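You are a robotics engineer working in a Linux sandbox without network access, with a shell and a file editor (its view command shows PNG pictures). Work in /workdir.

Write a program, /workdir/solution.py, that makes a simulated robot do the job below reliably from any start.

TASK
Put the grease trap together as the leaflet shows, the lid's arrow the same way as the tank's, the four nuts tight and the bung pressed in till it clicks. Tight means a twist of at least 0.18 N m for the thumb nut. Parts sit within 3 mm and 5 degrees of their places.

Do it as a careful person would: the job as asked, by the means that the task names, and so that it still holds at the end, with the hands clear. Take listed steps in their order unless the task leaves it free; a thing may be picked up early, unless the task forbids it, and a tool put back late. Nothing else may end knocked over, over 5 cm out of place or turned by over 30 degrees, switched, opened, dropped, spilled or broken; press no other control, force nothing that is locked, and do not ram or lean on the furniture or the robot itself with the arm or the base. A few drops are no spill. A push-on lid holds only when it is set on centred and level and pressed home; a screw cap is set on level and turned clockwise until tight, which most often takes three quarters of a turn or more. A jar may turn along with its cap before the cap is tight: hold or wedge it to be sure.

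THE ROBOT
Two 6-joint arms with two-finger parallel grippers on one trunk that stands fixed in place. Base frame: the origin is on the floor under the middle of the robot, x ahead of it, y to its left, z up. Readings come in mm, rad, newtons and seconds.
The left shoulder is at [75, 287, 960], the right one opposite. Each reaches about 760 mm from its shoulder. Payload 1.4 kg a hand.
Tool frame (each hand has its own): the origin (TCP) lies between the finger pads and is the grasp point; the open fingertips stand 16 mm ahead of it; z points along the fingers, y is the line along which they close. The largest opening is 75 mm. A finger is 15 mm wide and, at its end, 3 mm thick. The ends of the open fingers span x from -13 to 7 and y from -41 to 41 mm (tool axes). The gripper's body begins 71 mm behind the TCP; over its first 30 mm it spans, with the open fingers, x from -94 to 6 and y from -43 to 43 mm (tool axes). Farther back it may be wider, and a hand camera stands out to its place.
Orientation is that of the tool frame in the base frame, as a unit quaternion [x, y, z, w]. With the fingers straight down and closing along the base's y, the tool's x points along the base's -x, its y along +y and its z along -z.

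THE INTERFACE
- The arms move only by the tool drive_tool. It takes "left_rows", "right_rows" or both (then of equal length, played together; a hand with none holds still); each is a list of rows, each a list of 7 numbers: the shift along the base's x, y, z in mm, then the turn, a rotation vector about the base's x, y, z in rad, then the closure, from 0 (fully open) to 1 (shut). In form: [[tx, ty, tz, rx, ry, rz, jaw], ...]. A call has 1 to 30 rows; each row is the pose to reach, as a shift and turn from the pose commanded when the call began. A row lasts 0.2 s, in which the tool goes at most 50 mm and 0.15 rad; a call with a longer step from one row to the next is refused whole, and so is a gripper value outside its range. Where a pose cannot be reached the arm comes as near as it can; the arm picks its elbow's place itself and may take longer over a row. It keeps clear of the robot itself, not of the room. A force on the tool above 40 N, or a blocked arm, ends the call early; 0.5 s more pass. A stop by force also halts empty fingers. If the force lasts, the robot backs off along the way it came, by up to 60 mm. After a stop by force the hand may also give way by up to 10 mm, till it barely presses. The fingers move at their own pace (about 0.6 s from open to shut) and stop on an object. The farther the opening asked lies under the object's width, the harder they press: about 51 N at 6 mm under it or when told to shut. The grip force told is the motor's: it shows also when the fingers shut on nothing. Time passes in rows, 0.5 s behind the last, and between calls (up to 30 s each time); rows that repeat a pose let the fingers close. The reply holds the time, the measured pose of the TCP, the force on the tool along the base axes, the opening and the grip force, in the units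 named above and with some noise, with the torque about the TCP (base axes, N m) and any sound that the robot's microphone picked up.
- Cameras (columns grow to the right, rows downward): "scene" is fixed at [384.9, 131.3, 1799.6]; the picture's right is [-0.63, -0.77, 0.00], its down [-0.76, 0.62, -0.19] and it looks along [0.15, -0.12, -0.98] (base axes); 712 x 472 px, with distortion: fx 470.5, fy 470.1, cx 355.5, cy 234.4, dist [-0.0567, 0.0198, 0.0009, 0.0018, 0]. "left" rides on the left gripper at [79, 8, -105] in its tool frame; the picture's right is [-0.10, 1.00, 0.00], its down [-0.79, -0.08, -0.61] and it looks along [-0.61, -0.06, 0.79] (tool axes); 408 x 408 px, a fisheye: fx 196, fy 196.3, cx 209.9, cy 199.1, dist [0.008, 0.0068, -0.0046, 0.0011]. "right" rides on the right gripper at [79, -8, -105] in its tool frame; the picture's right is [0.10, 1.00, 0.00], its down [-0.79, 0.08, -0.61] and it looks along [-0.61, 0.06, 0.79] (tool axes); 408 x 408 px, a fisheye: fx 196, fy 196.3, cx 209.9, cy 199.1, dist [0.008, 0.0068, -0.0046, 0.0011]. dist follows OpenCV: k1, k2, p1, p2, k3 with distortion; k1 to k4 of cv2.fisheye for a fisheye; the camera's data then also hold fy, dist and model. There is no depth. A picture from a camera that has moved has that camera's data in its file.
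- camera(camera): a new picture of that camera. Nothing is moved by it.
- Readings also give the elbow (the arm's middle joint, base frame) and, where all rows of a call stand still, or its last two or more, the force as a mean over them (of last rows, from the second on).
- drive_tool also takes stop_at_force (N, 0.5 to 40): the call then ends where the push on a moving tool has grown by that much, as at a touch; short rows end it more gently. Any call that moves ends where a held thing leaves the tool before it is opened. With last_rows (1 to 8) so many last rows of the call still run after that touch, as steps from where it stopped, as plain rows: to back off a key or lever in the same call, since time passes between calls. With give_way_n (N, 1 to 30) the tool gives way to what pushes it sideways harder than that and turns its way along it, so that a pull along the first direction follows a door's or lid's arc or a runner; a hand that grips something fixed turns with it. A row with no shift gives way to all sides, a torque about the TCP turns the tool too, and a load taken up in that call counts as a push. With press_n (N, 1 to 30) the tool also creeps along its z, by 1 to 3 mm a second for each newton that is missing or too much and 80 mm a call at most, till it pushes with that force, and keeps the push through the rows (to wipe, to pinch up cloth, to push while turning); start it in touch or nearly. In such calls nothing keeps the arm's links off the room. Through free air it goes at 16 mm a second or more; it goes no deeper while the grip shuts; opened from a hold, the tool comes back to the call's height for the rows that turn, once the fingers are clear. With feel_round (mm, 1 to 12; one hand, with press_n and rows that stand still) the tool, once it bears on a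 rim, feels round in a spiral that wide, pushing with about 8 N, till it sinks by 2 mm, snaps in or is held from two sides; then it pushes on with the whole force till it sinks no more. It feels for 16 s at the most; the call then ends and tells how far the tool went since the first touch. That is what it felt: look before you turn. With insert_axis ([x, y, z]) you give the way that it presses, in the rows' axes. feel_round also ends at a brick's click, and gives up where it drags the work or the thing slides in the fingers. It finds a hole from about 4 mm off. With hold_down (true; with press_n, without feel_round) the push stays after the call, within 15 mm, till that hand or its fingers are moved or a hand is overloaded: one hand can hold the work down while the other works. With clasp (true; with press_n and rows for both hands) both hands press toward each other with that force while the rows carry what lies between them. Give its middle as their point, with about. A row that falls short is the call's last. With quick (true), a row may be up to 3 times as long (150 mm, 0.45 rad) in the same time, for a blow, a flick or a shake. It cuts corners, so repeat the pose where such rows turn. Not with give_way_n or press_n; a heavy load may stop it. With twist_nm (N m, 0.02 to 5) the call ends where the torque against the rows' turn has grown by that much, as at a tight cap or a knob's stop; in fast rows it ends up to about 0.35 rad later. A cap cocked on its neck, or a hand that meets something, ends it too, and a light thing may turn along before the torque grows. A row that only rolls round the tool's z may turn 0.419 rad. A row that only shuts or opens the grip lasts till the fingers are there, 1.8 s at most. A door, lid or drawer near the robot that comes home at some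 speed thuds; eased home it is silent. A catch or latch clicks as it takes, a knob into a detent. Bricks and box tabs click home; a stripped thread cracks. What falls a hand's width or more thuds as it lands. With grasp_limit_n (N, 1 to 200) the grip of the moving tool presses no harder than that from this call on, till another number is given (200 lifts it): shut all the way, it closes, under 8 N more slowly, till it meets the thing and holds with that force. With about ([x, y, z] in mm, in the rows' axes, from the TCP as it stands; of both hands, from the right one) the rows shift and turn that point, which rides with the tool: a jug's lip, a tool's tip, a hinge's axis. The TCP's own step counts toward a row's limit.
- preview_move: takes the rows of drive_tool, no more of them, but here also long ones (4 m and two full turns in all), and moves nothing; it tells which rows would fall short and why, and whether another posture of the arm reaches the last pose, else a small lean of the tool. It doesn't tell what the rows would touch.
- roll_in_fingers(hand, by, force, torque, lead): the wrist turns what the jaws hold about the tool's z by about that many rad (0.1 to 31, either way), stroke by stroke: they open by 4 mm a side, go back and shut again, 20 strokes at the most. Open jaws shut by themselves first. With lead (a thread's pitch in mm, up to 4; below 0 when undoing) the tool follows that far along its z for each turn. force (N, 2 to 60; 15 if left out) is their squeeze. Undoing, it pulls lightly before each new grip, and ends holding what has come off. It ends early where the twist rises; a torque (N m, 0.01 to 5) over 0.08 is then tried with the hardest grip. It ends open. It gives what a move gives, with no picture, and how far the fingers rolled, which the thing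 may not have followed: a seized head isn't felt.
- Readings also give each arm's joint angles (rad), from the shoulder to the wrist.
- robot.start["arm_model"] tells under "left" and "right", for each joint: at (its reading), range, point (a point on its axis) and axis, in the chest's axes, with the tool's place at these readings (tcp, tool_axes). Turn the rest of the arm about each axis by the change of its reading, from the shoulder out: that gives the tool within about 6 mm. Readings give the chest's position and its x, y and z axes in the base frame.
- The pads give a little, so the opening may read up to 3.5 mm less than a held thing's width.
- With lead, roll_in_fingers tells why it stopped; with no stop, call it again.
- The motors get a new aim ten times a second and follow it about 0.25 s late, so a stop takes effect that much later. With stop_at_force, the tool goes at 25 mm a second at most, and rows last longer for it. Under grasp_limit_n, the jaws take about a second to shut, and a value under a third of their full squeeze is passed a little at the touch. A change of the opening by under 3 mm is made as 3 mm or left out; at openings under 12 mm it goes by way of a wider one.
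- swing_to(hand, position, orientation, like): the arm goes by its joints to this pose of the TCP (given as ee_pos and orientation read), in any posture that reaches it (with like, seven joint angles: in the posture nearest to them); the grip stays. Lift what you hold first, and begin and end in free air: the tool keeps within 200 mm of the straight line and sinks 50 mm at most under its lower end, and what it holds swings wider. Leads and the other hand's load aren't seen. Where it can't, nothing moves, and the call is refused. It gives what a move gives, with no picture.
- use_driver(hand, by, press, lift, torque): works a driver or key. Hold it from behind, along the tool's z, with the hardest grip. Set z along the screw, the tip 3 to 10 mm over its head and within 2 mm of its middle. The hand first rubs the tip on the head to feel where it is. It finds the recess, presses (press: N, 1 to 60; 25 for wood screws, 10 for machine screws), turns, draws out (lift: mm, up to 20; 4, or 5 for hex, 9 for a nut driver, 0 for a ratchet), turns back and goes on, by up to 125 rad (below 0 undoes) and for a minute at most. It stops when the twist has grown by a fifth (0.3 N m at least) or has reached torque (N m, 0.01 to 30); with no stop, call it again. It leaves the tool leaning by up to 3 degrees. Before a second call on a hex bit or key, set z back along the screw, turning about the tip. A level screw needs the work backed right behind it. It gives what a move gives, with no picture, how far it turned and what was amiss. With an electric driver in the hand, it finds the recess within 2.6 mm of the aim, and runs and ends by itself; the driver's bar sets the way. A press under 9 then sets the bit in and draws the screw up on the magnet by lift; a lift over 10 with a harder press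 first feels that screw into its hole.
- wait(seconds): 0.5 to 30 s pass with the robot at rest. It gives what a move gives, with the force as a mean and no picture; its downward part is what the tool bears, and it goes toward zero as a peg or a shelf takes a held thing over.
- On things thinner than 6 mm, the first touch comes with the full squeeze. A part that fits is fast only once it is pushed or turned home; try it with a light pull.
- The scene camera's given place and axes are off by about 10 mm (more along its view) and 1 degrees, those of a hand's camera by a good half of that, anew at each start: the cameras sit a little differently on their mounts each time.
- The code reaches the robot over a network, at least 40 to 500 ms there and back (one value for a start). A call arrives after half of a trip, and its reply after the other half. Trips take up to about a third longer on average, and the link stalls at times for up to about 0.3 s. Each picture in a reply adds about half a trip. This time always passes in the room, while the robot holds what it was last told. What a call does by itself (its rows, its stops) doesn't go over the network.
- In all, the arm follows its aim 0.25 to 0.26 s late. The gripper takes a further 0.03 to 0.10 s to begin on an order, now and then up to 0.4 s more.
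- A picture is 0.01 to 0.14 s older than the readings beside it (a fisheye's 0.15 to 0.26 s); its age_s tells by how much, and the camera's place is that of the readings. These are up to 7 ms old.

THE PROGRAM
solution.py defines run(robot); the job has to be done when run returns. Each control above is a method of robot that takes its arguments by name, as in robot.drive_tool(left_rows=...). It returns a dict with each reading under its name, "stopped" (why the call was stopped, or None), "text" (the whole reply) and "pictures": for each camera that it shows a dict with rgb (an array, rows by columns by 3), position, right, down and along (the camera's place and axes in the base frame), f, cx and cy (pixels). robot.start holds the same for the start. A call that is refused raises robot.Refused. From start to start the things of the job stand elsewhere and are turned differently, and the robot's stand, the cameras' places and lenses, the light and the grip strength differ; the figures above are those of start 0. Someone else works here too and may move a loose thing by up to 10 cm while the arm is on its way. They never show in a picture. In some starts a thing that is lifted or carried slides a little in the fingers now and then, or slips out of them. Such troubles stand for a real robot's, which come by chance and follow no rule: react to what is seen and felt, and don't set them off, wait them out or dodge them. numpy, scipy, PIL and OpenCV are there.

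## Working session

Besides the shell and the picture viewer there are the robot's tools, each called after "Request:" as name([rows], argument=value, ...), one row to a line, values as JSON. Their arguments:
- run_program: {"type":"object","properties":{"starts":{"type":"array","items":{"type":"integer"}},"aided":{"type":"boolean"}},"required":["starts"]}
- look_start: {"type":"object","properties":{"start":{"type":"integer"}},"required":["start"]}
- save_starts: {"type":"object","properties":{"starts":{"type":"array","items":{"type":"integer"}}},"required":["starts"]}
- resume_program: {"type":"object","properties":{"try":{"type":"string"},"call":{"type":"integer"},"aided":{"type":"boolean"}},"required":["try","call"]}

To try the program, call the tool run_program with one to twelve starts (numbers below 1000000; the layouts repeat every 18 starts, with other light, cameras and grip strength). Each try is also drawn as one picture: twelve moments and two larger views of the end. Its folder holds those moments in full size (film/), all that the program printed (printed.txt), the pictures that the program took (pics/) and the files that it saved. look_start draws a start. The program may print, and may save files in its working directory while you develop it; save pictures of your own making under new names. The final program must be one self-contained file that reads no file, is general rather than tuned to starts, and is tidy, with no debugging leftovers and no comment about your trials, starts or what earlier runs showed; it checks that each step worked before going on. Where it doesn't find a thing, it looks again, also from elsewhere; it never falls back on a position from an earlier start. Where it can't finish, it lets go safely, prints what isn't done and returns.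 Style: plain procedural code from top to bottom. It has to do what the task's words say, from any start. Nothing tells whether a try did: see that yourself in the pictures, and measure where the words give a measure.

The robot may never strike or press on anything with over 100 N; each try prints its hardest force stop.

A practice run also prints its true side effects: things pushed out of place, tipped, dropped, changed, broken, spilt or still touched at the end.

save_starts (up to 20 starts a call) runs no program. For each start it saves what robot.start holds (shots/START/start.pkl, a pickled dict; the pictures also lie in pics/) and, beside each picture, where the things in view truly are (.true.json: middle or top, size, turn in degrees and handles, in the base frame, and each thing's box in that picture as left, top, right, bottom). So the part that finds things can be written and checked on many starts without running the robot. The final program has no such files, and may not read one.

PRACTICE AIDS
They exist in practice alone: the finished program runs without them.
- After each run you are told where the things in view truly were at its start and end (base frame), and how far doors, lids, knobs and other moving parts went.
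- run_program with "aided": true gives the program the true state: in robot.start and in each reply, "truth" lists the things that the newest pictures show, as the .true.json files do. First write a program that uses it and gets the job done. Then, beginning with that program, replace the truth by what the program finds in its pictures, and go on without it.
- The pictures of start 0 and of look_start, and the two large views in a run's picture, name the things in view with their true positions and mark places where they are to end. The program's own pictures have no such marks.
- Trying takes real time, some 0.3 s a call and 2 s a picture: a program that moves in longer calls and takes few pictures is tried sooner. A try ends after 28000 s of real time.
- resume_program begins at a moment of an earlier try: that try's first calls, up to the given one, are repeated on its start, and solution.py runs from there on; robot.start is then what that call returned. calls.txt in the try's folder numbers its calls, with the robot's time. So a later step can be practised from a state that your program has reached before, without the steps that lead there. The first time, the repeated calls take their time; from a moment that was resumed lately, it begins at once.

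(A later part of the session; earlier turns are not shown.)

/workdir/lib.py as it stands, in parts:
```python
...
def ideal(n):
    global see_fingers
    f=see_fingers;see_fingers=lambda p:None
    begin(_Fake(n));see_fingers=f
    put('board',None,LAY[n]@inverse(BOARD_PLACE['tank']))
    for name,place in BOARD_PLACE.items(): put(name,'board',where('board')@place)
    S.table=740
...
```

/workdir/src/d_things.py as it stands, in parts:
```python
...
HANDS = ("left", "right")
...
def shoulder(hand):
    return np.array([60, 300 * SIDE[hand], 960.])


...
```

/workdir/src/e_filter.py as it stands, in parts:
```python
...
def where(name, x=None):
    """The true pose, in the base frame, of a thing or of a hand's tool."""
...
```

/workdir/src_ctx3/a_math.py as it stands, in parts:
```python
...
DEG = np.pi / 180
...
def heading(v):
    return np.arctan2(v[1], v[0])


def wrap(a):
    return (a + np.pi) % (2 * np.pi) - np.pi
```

```bash
cd /workdir && cat src/f_motion.py src/g_survey.py
```

```text
# ---------------------------------------------------------------- room for the hand

def solid_table(name):
    solids = SHAPES[name]["solids"]
    corners = SHAPES[name]["edges"][:, :3]
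    return (np.vstack(solids), np.cumsum([0] + [len(s) for s in solids[:-1]]),
            corners.min(0) - (40, 40, 60), corners.max(0) + 60)


SOLID_TABLES = {name: solid_table(name) for name in SHAPES}
TABLE_BELOW_BOARD = 12


def obstacles(*skip):
    """The things that stand about, each with the pose that takes the base frame into its own."""
    return {name: inverse(where(name)) for name in S.parent if name not in skip and S.parent[name] not in HANDS}


def distance(points, scene):
    """How near the points come to the things of a scene or to the table; 40 stands for far."""
    nearest = min(40, points[:, 2].min() - S.table)
    for name, to_own in scene.items():
        planes, first, low, high = SOLID_TABLES[name]
        own = apply(to_own, points)
        own = own[((own > low) & (own < high)).all(1)]
        if len(own):
            depth = np.maximum.reduceat(own @ planes[:, :3].T + planes[:, 3], first, axis=1)
            nearest = min(nearest, depth.min())
    return nearest


def fingers_at(opening):
    one = FINGER_POINTS + (0, opening / 2, 0)
    return np.vstack([one, one * (1, -1, 1)])


def hand_points(hand):
    """Points on the hand and on what it holds, in the tool's frame."""
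    name = held_by(hand)
    load = [apply(local_pose(name), SHAPES[name]["edges"][::3, :3])] if name else []
    return np.vstack([fingers_at(S.opening[hand]), BODY_POINTS, *load])


def reach_margin(hand, tool):
    """Positive if the arm reaches the pose with room to spare; roughly in mm."""
    q, stretch = true_joints(hand, tool)
    q = q - S.x[SLOTS[hand, "offset"]]
    wrist = apply(tool, (-44, 0, -166.3)) - shoulder(hand)
    return min(505 - stretch, stretch - 130, 200 * (np.minimum(q - JOINT_LOW, JOINT_HIGH - q).min() - .07),
               np.hypot(wrist[0], wrist[1]) - 130)


def leaned_into_reach(hand, tool):
    """The pose itself, or else the pose leaned about the TCP as little as the arm needs."""
    across = np.cross(unit((tool[:3, 3] - shoulder(hand)) * (1, 1, 0)), UP)
    for degrees in sorted(np.arange(-60, 61, 1.5), key=abs):
        leaned = pose(tool[:3, 3], nudge(np.r_[0, 0, 0, across * degrees * DEG])[:3, :3] @ tool[:3, :3])
        if reach_margin(hand, leaned) >= -4:
            return leaned
    raise Trouble(f"the {hand} arm does not reach {tool[:3, 3].round()}")


def raised(tool, height):
    return pose(height * UP) @ tool


# ---------------------------------------------------------------- moving

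def wanted_joints(hand, tool):
    """The readings that the joints will have when the tool truly is at the pose."""
    q = true_joints(hand, tool)[0]
    return q - joint_error(hand, q - S.x[SLOTS[hand, "offset"]], S.x, 0)


def closure(opening):
    return float(np.clip(1 - opening / FULL_OPENING, 0, 1))


def drive(hand, commands, jaws=None, **options):
    """Sends one row for each commanded set of joint angles, and more where the steps are too long."""
    jaws = [S.jaw[hand]] * len(commands) if jaws is None else jaws
    steps, last, pace = [], arm_joints(hand, S.aim[hand])[0], 3 if options.get("quick") else 1
    for q, jaw in zip(commands, jaws):
        q = np.clip(q, JOINT_LOW + (.01, .01, .3, .01, .01, .01), JOINT_HIGH - .01)
        gap = between(arm_chain(hand, last)[0], arm_chain(hand, q)[0])
        size = max(np.linalg.norm(gap[:3]) / 44, np.linalg.norm(gap[3:]) / .135, abs(q - last).max() / .25)
        count = int(size / pace) + 1
        steps += [(arm_chain(hand, last + (q - last) * k / count)[0], jaw) for k in range(1, count + 1)]
        last = q
    while steps:
        start, rows = S.aim[hand], []
        while steps and len(rows) < 30 and np.linalg.norm(between(start, steps[0][0])[3:]) < 2.8:
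            aim, jaw = steps.pop(0)
            shift, turn = aim[:3, 3] - start[:3, 3], turn_vector(aim[:3, :3] @ start[:3, :3].T)
            rows.append([float(v) for v in (*shift, *turn, jaw)])
        try:
            reply = S.robot.drive_tool(**{hand + "_rows": rows}, **options)
        except S.robot.Refused as refusal:
            raise Trouble(f"a move was refused: {refusal}")
        S.aim[hand], S.jaw[hand] = aim, jaw
        take_reply(reply)
        if reply["stopped"]:
            S.aim[hand] = arm_chain(hand, S.q[hand])[0]
            raise Trouble(f"the {hand} arm was stopped: {reply['stopped']}")


def lead(hand, q, force=None, at=None):
    """How far the command must lie beyond the joints q to bear the load and push with a force (N)."""
    torque = -load_torque(hand, q)
    if force is not None:
        torque = torque + arm_jacobian(hand, q, at)[:3].T @ force / 1000
    return torque / STIFFNESS


def line(start, end, step):
    """Poses from start (left out) to end, with steps of at most `step` mm at the fingers or the wrist."""
    shift, turn = end[:3, 3] - start[:3, 3], turn_vector(end[:3, :3] @ start[:3, :3].T)
    count = int(max(np.linalg.norm(shift), 300 * np.linalg.norm(turn)) / step) + 1
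    return [pose(start[:3, 3] + shift * f, nudge(np.r_[0, 0, 0, turn * f])[:3, :3] @ start[:3, :3])
            for f in np.arange(1, count + 1) / count]


def commands_along(hand, poses, start=None):
    """Joint commands that lead each joint by its friction in the way that it is going."""
    q = S.q[hand] if start is None else start
    drag = np.clip(trailing(hand) / FRICTION, -1, 1) * (start is None)
    commands = []
    for tool in poses:
        q, before = wanted_joints(hand, tool), q
        drag = np.clip(drag + (q - before) / .003, -1, 1)
        commands.append(q + lead(hand, q) + (.9 * FRICTION - S.x[SLOTS[hand, "backlash"]]) * drag)
    return commands


def move(hand, tool, step=20, opening=None):
    """Goes straight to a pose, easing in at the end."""
    if opening is not None:
        S.jaw[hand] = closure(opening)
    poses = line(where(hand), tool, step)
    if len(poses) > 1:
        poses[-1:] = line(poses[-2], tool, step * .55)
    drive(hand, commands_along(hand, poses))


def miss(hand, tool, point=(0, 0, 0)):
    """How far a point of the tool is from where the pose would have it: level, in height, in angle."""
    now = where(hand)
    gap = apply(tool, point) - apply(now, point)
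    return np.hypot(gap[0], gap[1]), abs(gap[2]), np.linalg.norm(between(now, tool)[3:])


def settle(hand, tool, level=1., height=2., angle=.02, point=(0, 0, 0), tries=4):
    """Corrects the joints, against their friction, till a point of the tool is near enough to its aim."""
    for _ in range(tries):
        if (np.array(miss(hand, tool, point)) <= (level, height, angle)).all():
            return True
        q, now = S.q[hand], where(hand)
        trust = 1 / np.array([level, level, height, angle, angle, angle])
        gap = np.r_[apply(tool, point) - apply(now, point), turn_vector(tool[:3, :3] @ now[:3, :3].T)] * trust
        J = arm_jacobian(hand, q, apply(now, point)) * trust[:, None]
        need = np.linalg.solve(J.T @ J + np.diag(1 / np.array([.02, .012, .012, .03, .03, .03]) ** 2), J.T @ gap)
        way = np.sign(need)
        lag, slack = trailing(hand), S.x[SLOTS[hand, "backlash"]] * (S.way[hand] - way)
        drag = np.where(abs(need) > .001, way * np.clip(way * lag, .8 * FRICTION, 2.5 * FRICTION) + slack, .8 * lag)
        drive(hand, [q + need + lead(hand, q) + drag])
    return bool((np.array(miss(hand, tool, point)) <= (level, height, angle)).all())


def arc(hand, start, end, step):
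    """Poses from start to end that swing round the arm's base."""
    centre = shoulder(hand) * (1, 1, 0)
    a, b = (heading(M[:3, 3] - centre) for M in (start, end))
    flat = [pose(R=rot_z(-angle)) @ pose(-centre) @ M for angle, M in ((a, start), (b, end))]
    rolls = [SIDE[hand] * arm_joints(hand, M)[0][5] for M in (start, end)]
    flat = [M @ pose(R=rot_z(roll)) for M, roll in zip(flat, rolls)]
    span = max(np.linalg.norm(end[:3, 3] - start[:3, 3]), 300 * np.linalg.norm(between(start, end)[3:]),
               300 * abs(rolls[1] - rolls[0]))
    count, turn = int(span / step) + 1, between(*flat)[3:]
    return [pose(centre, rot_z(a + f * (b - a)))
            @ pose(flat[0][:3, 3] * (1 - f) + flat[1][:3, 3] * f, flat[0][:3, :3])
            @ nudge(np.r_[0, 0, 0, turn * f]) @ pose(R=rot_z(-rolls[0] * (1 - f) - rolls[1] * f))
            for f in np.arange(1, count + 1) / count]


def travel(hand, tool, opening=None, step=30):
    """Goes to a pose by the lowest way, up, across and down, that leaves room around hand and load."""
    start, scene, points = where(hand), obstacles(), hand_points(hand)
    if opening is not None:
        points = np.vstack([points, fingers_at(opening)])
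    for rise in range(0, 261, 20):
        top = min(start[2, 3], tool[2, 3]) + rise
        a, b = (raised(M, max(top - M[2, 3], 0)) for M in (start, tool))
        across = [leaned_into_reach(hand, M) for M in arc(hand, a, b, step)]
        room = [distance(apply(M, points), scene) for M in across]
        ends = [distance(apply(M, points), scene) - 3 for M in (start, tool)]
        gone = [np.array([np.linalg.norm(between(end, M) * (1, 1, 1, 150, 150, 150)) for M in across])
                for end in (a, b)]
        if (room >= np.minimum(28, np.minimum(ends[0] + .4 * gone[0], ends[1] + .4 * gone[1]))).all():
            break
    else:
        raise Trouble(f"no free way for the {hand} hand")
    up = line(start, a, step * .7) if a[2, 3] > start[2, 3] + 1 else []
    down = line(b, tool, step * .7) if b[2, 3] > tool[2, 3] + 1 else []
    poses = [leaned_into_reach(hand, M) for M in up] + across + [leaned_into_reach(hand, M) for M in down]
    if len(poses) > 1:
        poses[-1:] = line(poses[-2], poses[-1], step * .4)
    jaws = [S.jaw[hand] if opening is None or k < len(up) else closure(opening) for k in range(len(poses))]
    drive(hand, commands_along(hand, poses), jaws)


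def set_jaws(hand, opening, force=None):
    """Opens or shuts the fingers where the hand stands."""
    options = {} if force is None else {"grasp_limit_n": force}
    drive(hand, [arm_joints(hand, S.aim[hand])[0]] * 2, [closure(opening)] * 2, **options)


# ---------------------------------------------------------------- finding the kit

def begin(robot):
    S.robot, S.x, S.cov = robot, np.zeros(6 * len(SLOTS)), np.zeros((6 * len(SLOTS),) * 2)
    S.q, S.way, S.opening, S.aim, S.read, S.mount, S.parent = {}, {}, {}, {}, {}, {}, {}
    S.finger_looks, S.working, S.oriented = {hand: 0 for hand in HANDS}, None, []
    S.source, S.drawn_from, S.nut_on = {}, {}, {}
    take_reply(robot.start)
    S.jaw = {hand: closure(S.opening[hand]) for hand in HANDS}
    pictures = {camera: {**picture, "camera": camera} for camera, picture in robot.start["pictures"].items()}
    S.base = {"scene": camera_pose(pictures["scene"])}
    reset_slot("scene", (8, 8, 15, .015, .015, .015))
    for hand in HANDS:
        for what, sigma in ARM_SIGMA.items():
            reset_slot((hand, what), sigma)
        S.x[SLOTS[hand, "backlash"]] = -.001
        S.base[hand] = S.mount[hand] = inverse(S.aim[hand]) @ camera_pose(pictures[hand])
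        see_fingers(pictures[hand])
    return pictures["scene"]


def colour_maps(picture):
    """How red, orange, yellow and blue each pixel is, from 0 to 1, whatever the light."""
    r, g, b = np.moveaxis(np.log(cv2.GaussianBlur(picture["rgb"], (0, 0), .7).astype(np.float32) + 12), 2, 0)
    warm, cool = r - g - np.median(r - g), g - b - np.median(g - b)
    maps = {RED: (warm - 1.3 * abs(cool) - .15) / .25, ORANGE: np.minimum(warm - .15, cool - .25) / .15,
            YELLOW: (cool - 1.5 * abs(warm - .1) - .3) / .25, BLUE: np.minimum(-warm - .1, -cool - .15) / .15}
    return {colour: np.clip(m, 0, 1) for colour, m in maps.items()}


def kit_shape(places):
    return joined(SHAPES["board"], *[placed(M, SHAPES[name]) for name, M in places.items()])


def see_kit(picture):
    """Gets a camera's bearings from the board and all that stands on it, taken as one shape."""
    to_board = inverse(where("board"))
    places = {name: to_board @ where(name) for name in BOARD_PLACE if S.parent[name] not in HANDS}
    return see(picture, "board", kit_shape(places), skip=["board", *places], least=.6)


def board_guesses(picture, height):
    """Poses of the board that put the coloured parts on the picture's coloured patches, best first."""
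    maps, to_camera, cell = colour_maps(picture), inverse(camera_at("scene")), 5
    x, y = np.meshgrid(np.arange(-100, 1200, cell), np.arange(-1000, 1000, cell), indexing="ij")
    spots = [(RED, nut, (0, 0, 16)) for nut in NUTS] + [
        (ORANGE, "bung", (0, 0, 16)), (YELLOW, "lid", (-40, -45, 6)), (YELLOW, "lid", (40, -45, 6)),
        (YELLOW, "weir", (0, 0, 60)), (BLUE, "baffle", (0, -35, 75)), (BLUE, "baffle", (0, 35, 75))]
    layers = []
    for colour, name, point in spots:
        spot = apply(BOARD_PLACE[name], point)
        uv = project(picture, apply(to_camera, np.stack([x, y, np.full(x.shape, height + spot[2])], -1)))
        layer = cv2.remap(cv2.dilate(maps[colour], np.ones((3, 3))), uv.astype(np.float32), None, cv2.INTER_LINEAR)
        layers.append((spot, cv2.GaussianBlur(layer, (0, 0), 1.2)))
    guesses = []
    for yaw in np.arange(0, 360, 2) * DEG:
        total = 0
        for spot, layer in layers:
            shift = rot_z(yaw) @ spot / cell
            total = total + cv2.warpAffine(layer, np.array([[1, 0, -shift[1]], [0, 1, -shift[0]]]), layer.shape[::-1])
        k = np.argmax(total)
        guesses.append((total.flat[k], pose((x.flat[k], y.flat[k], height), rot_z(yaw))))
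    best = []
    for score, M in sorted(guesses, key=lambda guess: -guess[0]):
        if all(np.linalg.norm(between(M, other) * (1, 1, 1, 0, 0, 300)) > 60 for other in best):
            best.append(M)
    return best[:3]


def find_board(picture):
    """Finds the board with its parts in a picture of the scene camera."""
    kit, sigma, fits = kit_shape(BOARD_PLACE), (12, 12, 20, .1 * DEG, .1 * DEG, 2.5 * DEG), []
    for guess in board_guesses(picture, 750):
        put("board", None, guess, sigma)
        fit = try_fit(picture, "board", kit)[0]
        fits += [(fit["score"], guess)] if fit else []
    if not fits:
        return False
    put("board", None, max(fits, key=lambda fit: fit[0])[1], sigma)
    if not see(picture, "board", kit, least=.5):
        return False
    for name, place in BOARD_PLACE.items():
        put(name, "board", where("board") @ place)
    S.table = where("board")[2, 3] - TABLE_BELOW_BOARD
    return True



# ---------------------------------------------------------------- finding a thing that is not where it was

FULL_TURN = {"tank": 2, "lid": 2, "strainer": 1, **{name: 1 for name in SLOT_X}}  # half turns till it looks the same
GOOD_MATCH = .7


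def ground(point):
    """The height of the board, or else of the table, under a point."""
    x, y, _ = apply(inverse(where("board")), point)
    on_board = abs(x) < 360 and abs(y) < 140
    return apply(where("board"), (x, y, 0 if on_board else -TABLE_BELOW_BOARD))[2]


def edge_layer(picture, x, y, z):
    """The picture's colour gradients as they would lie on a level plane."""
    X = apply(inverse(camera_at(picture["camera"])), np.stack([x, y, np.full(x.shape, z)], -1))
    uv = project(picture, X)
    flat = cv2.remap(picture["rgb"], uv.astype(np.float32), None, cv2.INTER_LINEAR).astype(np.float32)
    inside = in_picture(picture, X, uv)[..., None]
    return [cv2.Sobel(flat, -1, *order) / 8 * inside for order in ((0, 1), (1, 0))]


def edge_response(layer, angle, colour):
    """Where the layer has an edge that faces the given way, from 0 to 1."""
    c, s = np.cos(angle), np.sin(angle)
    across, along = c * layer[0] + s * layer[1], c * layer[1] - s * layer[0]
    e = np.maximum(-across @ colour, 0) if any(colour) else np.linalg.norm(across, axis=2)
    e = np.maximum(e - np.linalg.norm(along, axis=2), 0).astype(np.float32)
    return cv2.dilate(e * e / (e * e + 5 ** 2), np.ones((3, 3)))


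def scan(picture, name, radius):
    """Upright poses round the last known place that put the thing's upper edges on edges of the picture."""
    edges = SHAPES[name]["edges"]
    edges = edges[edges[:, 8] > .9]
    edges = edges[::len(edges) // 90 + 1]
    centre, size, cell = where(name)[:3, 3], np.hypot(edges[:, 0], edges[:, 1]).max(), 2
    inner, border = int(radius / cell), int(size / cell) + 2
    x, y = centre[:2, None, None] + cell * np.mgrid[-inner - border:inner + border, -inner - border:inner + border]
    span = FULL_TURN.get(name, 0) * np.pi
    turns, guesses = np.linspace(0, span, int(span * size / 5) + 1, endpoint=False), []
    for height in {round(ground(centre + (*corner, 0))) for corner in circle(radius, sides=8)} | {round(ground(centre))}:
        layers, responses = {z: edge_layer(picture, x, y, height + z) for z in set(edges[:, 2].round())}, {}
        best, best_turn = np.zeros((2, 2 * inner, 2 * inner))
        for turn in turns:
            total = 0
            for e in placed(pose(R=rot_z(turn)), shape([edges]))["edges"]:
                key = round(e[2]), round(heading(e[9:12]) / (15 * DEG)) % 24, tuple(e[16:19])
                if key not in responses:
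                    responses[key] = edge_response(layers[key[0]], key[1] * 15 * DEG, key[2])
                i, j = border + np.rint(e[:2] / cell).astype(int)
                total = total + responses[key][i:i + 2 * inner, j:j + 2 * inner]
            best_turn[total > best], best = turn, np.maximum(best, total)
        best = cv2.GaussianBlur(best, (0, 0), .7)
        for i, j in np.argwhere((best == cv2.dilate(best, np.ones((7, 7)))) & (best > .3 * len(edges))):
            spot = (x[i + border, j + border], y[i + border, j + border], height)
            guesses.append((best[i, j], pose(spot, rot_z(best_turn[i, j]))))
    scene, points = obstacles(name, *riders(name)), edges[:, :3] * (1, 1, .7)
    guesses = [M for _, M in sorted(guesses, key=lambda guess: -guess[0])[:40] if abs(ground(M[:3, 3]) - M[2, 3]) < 4]
    return [M for M in guesses if distance(apply(M, points), scene) > 3][:6]


def riders(name):
    return [other for other, parent in S.parent.items() if parent == name]


def search(picture, name, radius, rival=None):
    """Searches a picture for a thing round its last known place, and notes it where it fits better than the rival."""
    least, lowest = (max(GOOD_MATCH, rival["match"] + .1), rival["score"]) if rival else (GOOD_MATCH, 0)
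    known, sigma, trials = (S.parent[name], S.base[name], S.x.copy(), S.cov.copy()), (3, 3, .7, .005, .005, .04), []
    for guess in scan(picture, name, radius):
        put(name, "board", guess, sigma)
        fit = try_fit(picture, name)[0]
        log("  guess", name, guess[:3, 3], heading(guess[:3, 0]) / DEG, *((fit["count"], float(fit["match"]), float(fit["score"])) if fit else ()))  #dev
        if fit and fit["match"] > least and fit["score"] > lowest and fit["count"] > 11:
            trials.append((fit["score"], guess))
        S.parent[name], S.base[name], S.x, S.cov = known[0], known[1], known[2].copy(), known[3].copy()
    if trials:
        put(name, "board", max(trials, key=lambda trial: trial[0])[1], sigma)
        see(picture, name)
    return bool(trials)


def find(picture, name):
    """Like see, but a thing that fits poorly where it was is searched for round there."""
    fit = try_fit(picture, name)[0]
    if (not fit or fit["match"] < GOOD_MATCH) and S.parent[name] == "board" and search(picture, name, 130, fit):
        return True
    return see(picture, name)


def seek(hand, name):
    """Looks for a thing from above, from several places, and last with the scene camera."""
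    centre = where(name)[:3, 3] * (1, 1, 0) + (S.table + 270) * UP
    bearing = heading(centre - shoulder(hand))
    for shift, turn in [((-40, 0), 0), ((-60, 90), -.5), ((-60, -90), .5), ((-160, 0), 0), (None, 0)]:
        if shift is None:
            park(hand)
            picture = snapshot("scene")
        else:
            spot = centre + rot_z(bearing) @ (*shift, 0)
            outward = (spot - shoulder(hand)) * (1, 1, 0)
            spot += unit(outward) * (np.clip(np.linalg.norm(outward), 250, 560) - np.linalg.norm(outward))
            travel(hand, leaned_into_reach(hand, pose(spot, tool_axes(bearing + turn, 30 * DEG))))
            picture = snapshot(hand)
        see_kit(picture)
        if name != "tank":
            find(picture, "tank")
        if see(picture, name, least=GOOD_MATCH) or search(picture, name, 160 if shift else 300):
            return
    raise Trouble(f"the {name} is not to be seen")
```

```bash
cd /workdir && cat build.py lib.py lg.sh sub.py show.py; ls dev; cat dev/full.py dev/stop.py; cat dev/common.py 2>/dev/null; ls
```

```text
"""build.py final | build.py dev/x.py [run call]"""
import sys,glob,base64,zlib
src=''.join(open(f).read() for f in sorted(glob.glob('/workdir/src/[a-z]_*.py')))
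if sys.argv[1]=='final':
    src=''.join(l for l in src.splitlines(True) if not l.rstrip().endswith('#dev'))
else:
    src+=open('/workdir/dev/wrap.py').read()+open(sys.argv[1]).read()
    if len(sys.argv)>2:
        d=glob.glob('/workdir/runs/%s*'%sys.argv[2])[0];print(d)
        src+='\nRESUME=(%d,%r)\n'%(int(sys.argv[3]),base64.b64encode(zlib.compress(open(d+'/ck_%s.pkl'%sys.argv[3],'rb').read())).decode())
    src+='\nrun=_dev_run(run)\n'
open('/workdir/solution.py','w').write(src);compile(src,'s','exec')
import glob as _g, sys as _s
for _f in sorted(_g.glob('/workdir/src/[a-y]_*.py')): exec(compile(open(_f).read(),_f,'exec'))
from tl import load,sheet,rundir
def draw(pic,items,s=2,gamma=.75,crop=None):
    im=cv2.resize((255*(pic['rgb']/255.)**gamma).astype(np.uint8),None,fx=s,fy=s,interpolation=cv2.INTER_CUBIC)
    for uv,col in items:
        for i,p in enumerate(uv):
            c=col if isinstance(col,tuple) else ((0,255,0) if col[i]>.5 else (255,0,0))
            cv2.circle(im,tuple(int(v*16) for v in (p+.5)*s-.5),10 if s<4 else 16,c,-1,cv2.LINE_AA,4)
    if crop: im=im[crop[1]*s:(crop[1]+crop[3])*s,crop[0]*s:(crop[0]+crop[2])*s]
    return im
def truth_pose(l,name,k=0,z=752.):
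    t=[t for t in l['truth'] if name in t['name']][k]
    return pose(t['centre'][:2]+[z],rot_z(t['yaw']*DEG))
def adj(M):
    R,p=M[:3,:3],M[:3,3];A=np.zeros((6,6));A[:3,:3]=A[3:,3:]=R;A[:3,3:]=np.cross(p,R.T).T;return A
def ortho(pic,M,o,ex,ey,w,h,s):
    a,b=np.meshgrid(np.arange(0,w,1/s),np.arange(0,h,1/s))
    P=np.array(o)+a[...,None]*np.array(ex)+b[...,None]*np.array(ey)
    uv=project(pic,apply(M,P)).astype(np.float32)
    return cv2.remap(pic['rgb'],uv[...,0],uv[...,1],cv2.INTER_CUBIC)
import pickle
from tl import plot
def logof(d): return pickle.load(open(_g.glob('/workdir/runs/%s*'%d)[0]+'/log.pkl','rb'))
def restore(p):
    for k,v in pickle.loads(pickle.dumps(p['state'])).items(): setattr(S,k,v)
    pic=dict(p['pic']);pic['rgb']=cv2.imdecode(p['png'],1);pic['camera']=p['cam'];return pic
class _Fake:
    def __init__(s,n): s.start=pickle.load(open('/workdir/shots/%d/start.pkl'%n,'rb'))
LAY=pickle.load(open('/workdir/lay.pkl','rb'))
def ideal(n):
    global see_fingers
    f=see_fingers;see_fingers=lambda p:None
    begin(_Fake(n));see_fingers=f
    put('board',None,LAY[n]@inverse(BOARD_PLACE['tank']))
    for name,place in BOARD_PLACE.items(): put(name,'board',where('board')@place)
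    S.table=740
def log(*a): print(*[('%.2f'%x) if isinstance(x,float) else x for x in a])
def tell(*a): pass
#!/bin/bash
# lg.sh run from to [pattern-to-drop]
awk -v a=$2 -v b=$3 '{n=substr($1,2)+0} n>=a && n<=b' /workdir/runs/$1*/dev.txt | grep -v "${4:-  see}" | sed 's/np.float64//g; s/array//g; s/  */ /g' | cut -c1-${W:-210}
def sub(p,*pairs):
    p='/workdir/src/'+p if '/' not in p else p
    s=open(p).read()
    for a,b in zip(pairs[::2],pairs[1::2]):
        assert a in s,(p,a); s=s.replace(a,b)
    open(p,'w').write(s)
"""show.py run n1 n2 ... [crop=x,y,w,h] [s=2] [raw=1]"""
from lib import *
import sys
L=logof(sys.argv[1]);ns=[int(a) for a in sys.argv[2:] if '=' not in a];o=dict(a.split('=') for a in sys.argv[2:] if '=' in a)
crop=eval(o['crop']) if 'crop' in o else None;s=int(o.get('s',1 if crop is None else 3));ims=[];lab=[]
for p in L['pics']:
    if p['n'] in ns or not ns:
        pic=restore(p);ims.append(draw(pic,[] if 'raw' in o else [(f['uv'],f['matches']) for f in p['fits'] if 'uv' in f],s,crop=crop));lab.append(p['n'])
sheet(ims,int(o.get('cols',min(len(ims),max(1,1700//ims[0].shape[1])))),labels=lab)
b1.py
common.py
full.py
l1.py
l2.py
n1.py
n2.py
n3.py
n4.py
n5.py
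n6.py
p1.py
stop.py
t1.py
wrap.py

DEV['stop']='weir'
def rd(hand): 
    r=S.reply;return 'F',np.array(r[hand+'_contact_force']),'T',np.array(r[hand+'_wrist_torque'])*100,'open',r[hand+'_opening'],'grip',r[hand+'_finger_force'],'lag',trailing(hand)*1e3
def rel(name,to='tank'):
    M=inverse(where(to))@where(name);return M[:3,3],'tilt',np.arctan2(M[:2,2],M[2,2])/DEG
ba0.py
build.py
dev
exp
fing.pkl
fing.py
geo.pkl
geo.py
geoF.pkl
kin.py
lay.pkl
lg.sh
lib.py
pics
runs
s1.py
s10.py
s11.py
s12.py
s13.py
s14.py
s15.py
s16.py
s17.py
s18.py
s19.py
s2.py
s20.py
s21.py
s22.py
s23.py
s24.py
s3.py
s4.py
s5.py
s6.py
s7.py
s7b.py
s8.py
s9.py
shots
show.py
solution.py
src
src_ctx3
start0
sub.py
tl.py
v
vis0.py
```

```bash
cd /workdir && cat dev/wrap.py; cat s24.py s22.py; ls runs | tail -5
```

```text
# ================================================================ development harness (not in the final program)
import pickle as _pk, time as _time, copy as _copy, traceback as _tb, base64 as _b64, zlib as _zl
np.set_printoptions(precision=1, suppress=True, linewidth=220)
DEV = dict(n=0, truth=None, pics=[], calls=[], t0=_time.time())
def _state(): return _copy.deepcopy({k: v for k, v in vars(S).items() if not k.startswith('__') and k not in ('robot', 'picture', 'reply')})
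class _Proxy:
    def __init__(s, r): s.r = r; s.start = r.start; s.Refused = r.Refused
    def __getattr__(s, name):
        f = getattr(s.r, name)
        def call(**k):
            out = f(**k); DEV['n'] += 1
            if out.get('truth') and name == 'camera': DEV['truth'] = out['truth']
            if name == 'camera':
                DEV['pics'].append(dict(n=DEV['n'], cam=k['camera'], pic={a: b for a, b in out['pictures'][k['camera']].items() if a != 'rgb'}, png=cv2.imencode('.png', out['pictures'][k['camera']]['rgb'])[1], state=_state(), truth=out.get('truth'), fits=[], note=DEV.get('note')))
            else:
                DEV['calls'].append(dict(n=DEV['n'], name=name, k=k, out={a: b for a, b in out.items() if a not in ('pictures', 'truth')}, note=DEV.get('note')))
                for l in out['text'].split('\n'):
                    if not any(l.startswith(p) for p in ('time_s', 'left_', 'right_', 'chest', 'left joints allow', 'right joints allow')) and l.strip(): log('!!', l[:260])
            return out
        return call
_lines = []
def log(*a):
    s = '[%d] ' % DEV['n'] + ' '.join(('%.2f' % x) if isinstance(x, float) else str(x) for x in a); _lines.append(s)
    open('dev.txt', 'a').write(s + '\n')
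_tf0 = try_fit
def try_fit(picture, name, *a, **k):
    fit, seen, H = _tf0(picture, name, *a, **k)
    if DEV['pics']: DEV['pics'][-1]['fits'].append(dict(name=name, seen=seen, **({k: fit[k] for k in ('pose', 'match', 'count', 'matches', 'information', 'score')} | {'uv': fit['samples']['uv']} if fit else {})))
    return fit, seen, H
_see0 = see
def see(picture, name, *a, **k):
    before = inverse(camera_at(picture['camera'])) @ where(name)
    r = _see0(picture, name, *a, **k)
    f = DEV['pics'][-1]['fits'][-1] if DEV['pics'] and DEV['pics'][-1]['fits'] else {}
    log('  see', picture['camera'], name, r, *((f['count'], float(f['match'])) if 'count' in f else ()), between(before, inverse(camera_at(picture['camera'])) @ where(name)) * [1, 1, 1, 57.3, 57.3, 57.3])
    return r
_TN = dict(tank='tank', screen='screen', baffle='baffle', weir='weir', strainer='strainer', pipe='pipe', lid='lid', bung='bung', nut='nut')
_HH = dict(tank=66, screen=45, baffle=46, weir=36, strainer=46, pipe=40, lid=16, bung=12.5, nut=9)
def truth_of(name):
    key = name.split()[0]; c = [t for t in DEV['truth'] or [] if key in t['name'] and 'leaflet' not in t['name']]
    if not c: return None
    p = apply(where(name), (0, 0, _HH[key]))
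    return min(c, key=lambda t: np.linalg.norm(np.array(t['centre']) - p))
def tell(name):
    """truth and belief, both in the tank's frame"""
    t, k = truth_of(name), truth_of('tank') or DEV.get('tank')
    if t is None or k is None: return log('  truth', name, 'not shown')
    DEV['tank'] = k; W = pose(k['centre'][:2] + [752], rot_z(k['yaw'] * DEG)); M = inverse(where('tank')) @ where(name)
    log('  truth', name, apply(inverse(W), t['centre']) - (0, 0, _HH[name.split()[0]]), 'yaw', t['yaw'] - k['yaw'], 'tilt', t['tilt'], '| belief', apply(M, (0, 0, _HH[name.split()[0]])) - (0, 0, _HH[name.split()[0]]), 'yaw %.1f tilt %.1f' % (heading(M[:3, 0]) / DEG, np.arccos(min(M[2, 2], 1)) / DEG))
def checkpoint(label):
    DEV['note'] = label; log('== ' + label, 't=%.0f real=%.0f' % (S.reply['time_s'], _time.time() - DEV['t0']))
    _pk.dump(_state(), open('ck_%d.pkl' % DEV['n'], 'wb'))
RESUME = None
def resumed(robot):
    if RESUME is None: return False
    for k, v in _pk.loads(_zl.decompress(_b64.b64decode(RESUME[1]))).items(): setattr(S, k, v)
    S.robot = robot; DEV['n'] = RESUME[0]; take_reply(robot.wait(seconds=.5)); return True
def _dev_run(main):
    def run(robot):
        robot = _Proxy(robot); DEV['truth'] = robot.start.get('truth')
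        try: main(robot)
        except BaseException as e:
            log('EXC', _tb.format_exc()[-1500:]); print('EXC', repr(e))
        log('end real=%.0f' % (_time.time() - DEV['t0']))
        _pk.dump(dict(pics=DEV['pics'], calls=DEV['calls']), open('log.pkl', 'wb'))
    return run
def rd(hand): 
    r=S.reply;return 'F',np.array(r[hand+'_contact_force']),'T',np.array(r[hand+'_wrist_torque'])*100,'open',r[hand+'_opening'],'grip',r[hand+'_finger_force'],'lag',trailing(hand)*1e3
def rel(name,to='tank'):
    M=inverse(where(to))@where(name);return M[:3,3],'tilt',np.arctan2(M[:2,2],M[2,2])/DEG
_att0=attempt
def attempt(what,*a):
    S.step=what; r=_att0(what,*a)
    if DEV.get('stop')==what: raise SystemExit
    return r
_ck0=checkpoint
def checkpoint(label):
    S.done=label.startswith('done '); _ck0(label)
    if DEV.get('stop')==label: raise SystemExit
def resumed_at(robot,steps):
    if not resumed(robot): return 0
    return [s[0] for s in steps].index(S.step)+S.done
_begin0=begin
def begin(robot): return _begin0(robot) if RESUME is None else None
exec(open('lib.py').read())
np.set_printoptions(precision=0,suppress=True,linewidth=200)
for n in (14,2,8):
  for name,gone in (('screen',()),('weir',('screen','baffle'))):
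    ideal(n)
    for g in gone: put(g,'tank',where('tank')@pose((SLOT_X[g],0,18)))
    W=where(name);sc=obstacles(name);G=where('tank')@pose((SLOT_X[name],0,18));H=PLATE_HEIGHT[name]
    print('start',n,name,'  cells: least lean / room / fall')
    for y,d in ((-15,15),(-30,15),(-42,15),(-52,15),(-52,28)):
        row=[]
        for t in range(25,71,5):
            g=grip_at((0,y,H-d),t*DEG,90*DEG)
            for lean in range(0,-31,-1):
                T=W@tipped(g,lean*DEG)
                if min(reach_margin('left',T),reach_margin('left',raised(T,20))+3)>=0: break
            fall=next((h for h in range(0,120,3) if hand_room(raised(G@g,h),14,sc)>3),99)
            row.append('%2d:%3d/%3d/%2d'%(t,-lean,hand_room(T,22-.6*lean,sc),fall))
        print('  y',y,'d',d,*row)
exec(open("lib.py").read())
import time
def checkpoint(*a): pass
np.set_printoptions(precision=0,suppress=True,linewidth=200)
class Stop(Exception): pass
def close_in(hand,name,grip,opening,hover):
    T=where(name)@grip;print('     reach',round(reach_margin(hand,T)),round(reach_margin(hand,raised(T,hover))),'room %.1f'%hand_room(T,opening,obstacles(name)),'t=%.1f'%(time.time()-t0));raise Stop
def draw_near(k): pass
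for n in (14,2,1,8,11):
    ideal(n);print('start',n)
    for f,a,goal in [(fit_plate,p,pose((SLOT_X[p],0,18))) for p in SLOT_X]+[(fit_strainer,'strainer',pose((-73,0,18),rot_z(90*DEG))),(fit_pipe,'pipe',pose((84,0,18))),(fit_lid,'lid',pose((0,0,114)))]:
        t0=time.time()
        try: f(a)
        except Stop: pass
        put(a,'tank',where('tank')@goal)
026_start11
027_start14
027_start6
028_start14
028_start6
```

```bash
cd /workdir && python3 -c "
exec(open('lib.py').read())
np.set_printoptions(precision=0,suppress=True,linewidth=200)
for n in range(18):
    ideal(n)
    out=[n,'tank',where('tank')[:2,3],round(heading(where('tank')[:3,0])/DEG)]
    for name in ('screen','weir','baffle','strainer','pipe','lid'):
        p=where(name)[:3,3]
        out+=[name,*[round(np.linalg.norm((p-shoulder(h))[:2])) for h in HANDS]]
    out+=['bearing rel screen',round(wrap(heading(where('screen')[:3,3]-shoulder('left'))-heading(where('screen')[:3,1]))/DEG),round(wrap(heading(where('screen')[:3,3]-shoulder('right'))-heading(where('screen')[:3,1]))/DEG)]
    print(*out)
"; ls pics shots/14/pics; python3 s24.py
```

```text
0 tank [565. -80.] -93 screen 845 519 weir 808 517 baffle 772 520 strainer 699 377 pipe 791 384 lid 491 679 bearing rel screen -50 -5
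1 tank [463. 373.] -46 screen 633 786 weir 593 782 baffle 554 782 strainer 496 640 pipe 596 652 lid 301 854 bearing rel screen -55 -6
2 tank [470. 382.] -41 screen 651 822 weir 610 814 baffle 570 809 strainer 517 671 pipe 619 692 lid 289 843 bearing rel screen -57 -11
3 tank [480. 370.] -51 screen 637 773 weir 598 772 baffle 562 775 strainer 495 632 pipe 592 635 lid 333 876 bearing rel screen -52 -2
4 tank [446. 362.] -46 screen 619 766 weir 578 762 baffle 538 762 strainer 484 621 pipe 585 631 lid 281 839 bearing rel screen -56 -6
5 tank [561. -44.] -90 screen 823 526 weir 785 525 baffle 749 529 strainer 678 386 pipe 771 390 lid 466 692 bearing rel screen -50 -4
6 tank [584. -67.] -95 screen 840 526 weir 805 527 baffle 771 533 strainer 691 390 pipe 779 388 lid 515 709 bearing rel screen -47 -1
7 tank [451. 395.] -43 screen 625 805 weir 585 801 baffle 547 799 strainer 488 659 pipe 588 672 lid 297 860 bearing rel screen -55 -7
8 tank [491. 412.] -50 screen 643 812 weir 606 812 baffle 572 816 strainer 496 673 pipe 590 673 lid 367 915 bearing rel screen -48 -2
9 tank [569. -61.] -93 screen 832 520 weir 796 520 baffle 760 525 strainer 685 382 pipe 776 383 lid 490 696 bearing rel screen -49 -3
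10 tank [462. 369.] -41 screen 645 808 weir 603 799 baffle 562 795 strainer 513 656 pipe 616 679 lid 274 828 bearing rel screen -58 -11
11 tank [445. -15.] -87 screen 738 424 weir 696 424 baffle 655 430 strainer 604 287 pipe 706 289 lid 334 636 bearing rel screen -58 -3
12 tank [466. 373.] -50 screen 625 768 weir 586 768 baffle 549 770 strainer 484 628 pipe 582 631 lid 321 871 bearing rel screen -52 -3
13 tank [452. 374.] -43 screen 629 793 weir 588 787 baffle 549 784 strainer 495 645 pipe 597 661 lid 281 840 bearing rel screen -57 -8
14 tank [472. 393.] -37 screen 661 850 weir 619 839 baffle 578 832 strainer 529 696 pipe 632 724 lid 280 836 bearing rel screen -58 -14
15 tank [451. 365.] -46 screen 623 772 weir 582 768 baffle 543 767 strainer 487 626 pipe 588 637 lid 287 843 bearing rel screen -56 -6
16 tank [489. 391.] -48 screen 650 808 weir 612 805 baffle 575 806 strainer 508 664 pipe 604 671 lid 340 886 bearing rel screen -52 -5
17 tank [450. 365.] -42 screen 631 791 weir 590 784 baffle 549 780 strainer 500 641 pipe 603 660 lid 268 826 bearing rel screen -58 -10
pics:

shots/14/pics:
000_left.json
000_left.png
000_left.true.json
000_right.json
000_right.png
000_right.true.json
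000_scene.json
000_scene.png
000_scene.true.json
start 14 screen   cells: least lean / room / fall
  y -15 d 15 25: 29/ 10/ 0 30: 27/ 11/ 0 35: 24/ 12/ 0 40: 22/  5/ 0 45: 20/ -5/ 0 50: 18/ -6/ 0 55: 16/ -7/ 3 60: 14/ -7/ 6 65: 12/ -6/12 70:  9/ -7/15
  y -30 d 15 25: 27/ 11/ 0 30: 25/ 13/ 0 35: 23/ 13/ 3 40: 20/  6/ 6 45: 18/  4/ 9 50: 16/ -4/12 55: 14/ -5/12 60: 12/ -5/15 65: 10/ -4/18 70:  8/ -3/21
  y -42 d 15 25: 26/ 11/18 30: 23/ 13/18 35: 21/ 14/21 40: 19/ 14/21 45: 17/  6/21 50: 15/  4/21 55: 13/  0/21 60: 12/  0/21 65: 10/ -1/24 70:  7/ -3/24
  y -52 d 15 25: 25/ 12/30 30: 22/ 14/30 35: 20/ 15/30 40: 18/ 15/30 45: 16/ 15/30 50: 15/  8/30 55: 13/  9/30 60: 11/  9/30 65:  9/  8/27 70:  7/  6/27
  y -52 d 28 25: 24/  8/42 30: 22/  9/42 35: 20/ 10/42 40: 18/ 10/42 45: 16/  6/42 50: 14/  8/42 55: 12/  7/42 60: 11/  4/42 65:  9/  1/39 70:  6/ -1/42
start 14 weir   cells: least lean / room / fall
  y -15 d 15 25: 17/ 11/ 0 30: 14/  2/ 0 35: 11/ -5/ 0 40:  8/ -7/ 6 45:  6/-10/ 9 50:  3/-18/18 55:  0/-19/21 60:  0/-27/24 65:  0/-28/30 70:  0/-30/33
  y -30 d 15 25: 15/ 13/ 9 30: 12/  3/18 35:  9/  0/21 40:  7/ -4/24 45:  4/ -7/27 50:  1/ -7/30 55:  0/-12/30 60:  0/-12/33 65:  0/-13/36 70:  0/-15/39
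  y -42 d 15 25: 13/ 14/36 30: 11/ 10/36 35:  8/  4/39 40:  6/  0/39 45:  3/  0/39 50:  1/ -1/39 55:  0/  0/39 60:  0/  0/39 65:  0/ -4/42 70:  0/ -5/42
  y -52 d 15 25: 12/ 17/48 30: 10/ 11/48 35:  7/  9/48 40:  5/  6/48 45:  2/  6/48 50:  0/  7/48 55:  0/  4/48 60:  0/  0/48 65:  0/ -6/45 70:  0/ -5/45
  y -52 d 28 25: 12/  7/60 30:  9/  5/60 35:  7/  2/60 40:  4/  3/60 45:  2/  2/60 50:  0/ -1/60 55:  0/ -7/60 60:  0/ -6/60 65:  0/ -7/57 70:  0/-13/60
start 2 screen   cells: least lean / room / fall
  y -15 d 15 25: 27/ 11/ 0 30: 24/ 13/ 0 35: 21/ 14/ 0 40: 19/  6/ 0 45: 16/ -3/ 0 50: 14/ -5/ 0 55: 11/ -7/ 3 60:  9/ -7/ 6 65:  6/ -6/12 70:  2/ -6/15
  y -30 d 15 25: 25/ 12/ 0 30: 22/ 14/ 0 35: 19/ 16/ 3 40: 17/  7/ 6 45: 15/  4/ 9 50: 12/ -4/12 55: 10/ -4/12 60:  7/ -6/15 65:  5/ -6/18 70:  1/ -7/21
  y -42 d 15 25: 23/ 14/18 30: 20/ 15/18 35: 18/ 16/21 40: 16/ 15/21 45: 13/  6/21 50: 11/  6/21 55:  9/  0/21 60:  6/  0/21 65:  4/ -1/24 70:  0/ -3/24
  y -52 d 15 25: 22/ 14/30 30: 19/ 15/30 35: 17/ 17/30 40: 15/ 16/30 45: 13/ 16/30 50: 10/  8/30 55:  8/  9/30 60:  6/  9/30 65:  3/  8/27 70:  0/  6/27
  y -52 d 28 25: 21/ 10/42 30: 18/ 12/42 35: 16/ 13/42 40: 14/ 13/42 45: 12/  6/42 50: 10/  8/42 55:  8/  9/42 60:  5/  6/42 65:  3/  3/39 70:  0/  1/42
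start 2 weir   cells: least lean / room / fall
  y -15 d 15 25: 14/ 13/ 0 30: 11/  3/ 0 35:  8/ -6/ 0 40:  5/ -8/ 6 45:  2/-10/ 9 50:  0/-17/18 55:  0/-19/21 60:  0/-27/24 65:  0/-28/30 70:  0/-30/33
  y -30 d 15 25: 12/ 14/ 9 30:  9/  4/18 35:  6/  1/21 40:  3/ -4/24 45:  0/ -5/27 50:  0/ -6/30 55:  0/-12/30 60:  0/-12/33 65:  0/-13/36 70:  0/-15/39
  y -42 d 15 25: 11/ 15/36 30:  8/ 12/36 35:  5/  4/39 40:  2/  0/39 45:  0/  0/39 50:  0/ -1/39 55:  0/  0/39 60:  0/  0/39 65:  0/ -4/42 70:  0/ -5/42
  y -52 d 15 25:  9/ 17/48 30:  7/ 12/48 35:  4/ 10/48 40:  1/  6/48 45:  0/  6/48 50:  0/  7/48 55:  0/  4/48 60:  0/  0/48 65:  0/ -6/45 70:  0/ -5/45
  y -52 d 28 25:  9/  9/60 30:  6/  7/60 35:  3/  2/60 40:  1/  3/60 45:  0/  3/60 50:  0/ -1/60 55:  0/ -7/60 60:  0/ -6/60 65:  0/ -7/57 70:  0/-13/60
start 8 screen   cells: least lean / room / fall
  y -15 d 15 25: 24/ 13/ 0 30: 20/ 15/ 0 35: 16/ 17/ 0 40: 12/ 10/ 0 45:  8/  0/ 0 50:  4/ -7/ 0 55:  0/ -7/ 3 60:  0/ -7/ 6 65:  0/ -7/12 70:  0/ -7/15
  y -30 d 15 25: 21/ 15/ 0 30: 17/ 16/ 0 35: 14/ 18/ 3 40: 10/ 11/ 6 45:  6/  4/ 9 50:  2/  0/12 55:  0/ -4/12 60:  0/ -7/15 65:  0/ -7/18 70:  0/ -7/21
  y -42 d 15 25: 19/ 16/18 30: 15/ 18/18 35: 12/ 19/21 40:  8/ 15/21 45:  4/ 10/21 50:  0/  7/21 55:  0/  0/21 60:  0/  0/21 65:  0/ -1/24 70:  0/ -3/24
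  y -52 d 15 25: 18/ 17/30 30: 14/ 18/30 35: 10/ 21/30 40:  7/ 21/30 45:  3/ 16/30 50:  0/ 11/30 55:  0/  9/30 60:  0/  9/30 65:  0/  8/27 70:  0/  6/27
  y -52 d 28 25: 17/ 11/42 30: 13/ 14/42 35:  9/ 17/42 40:  6/ 14/42 45:  2/  8/42 50:  0/  8/42 55:  0/  9/42 60:  0/  9/42 65:  0/  4/39 70:  0/  1/42
start 8 weir   cells: least lean / room / fall
  y -15 d 15 25: 12/ 14/ 0 30:  7/  5/ 0 35:  3/ -4/ 0 40:  0/ -5/ 6 45:  0/-10/ 9 50:  0/-17/18 55:  0/-19/21 60:  0/-27/24 65:  0/-28/30 70:  0/-30/33
  y -30 d 15 25:  9/ 16/ 9 30:  5/  6/18 35:  0/  3/21 40:  0/ -4/24 45:  0/ -5/27 50:  0/ -6/30 55:  0/-12/30 60:  0/-12/33 65:  0/-13/36 70:  0/-15/39
  y -42 d 15 25:  7/ 17/36 30:  3/ 12/36 35:  0/  4/39 40:  0/  1/39 45:  0/  0/39 50:  0/ -1/39 55:  0/  0/39 60:  0/  0/39 65:  0/ -4/42 70:  0/ -5/42
  y -52 d 15 25:  5/ 18/48 30:  1/ 15/48 35:  0/ 12/48 40:  0/  6/48 45:  0/  6/48 50:  0/  7/48 55:  0/  4/48 60:  0/  0/48 65:  0/ -6/45 70:  0/ -5/45
  y -52 d 28 25:  4/ 12/60 30:  0/  9/60 35:  0/  2/60 40:  0/  3/60 45:  0/  3/60 50:  0/ -1/60 55:  0/ -7/60 60:  0/ -6/60 65:  0/ -7/57 70:  0/-13/60
```

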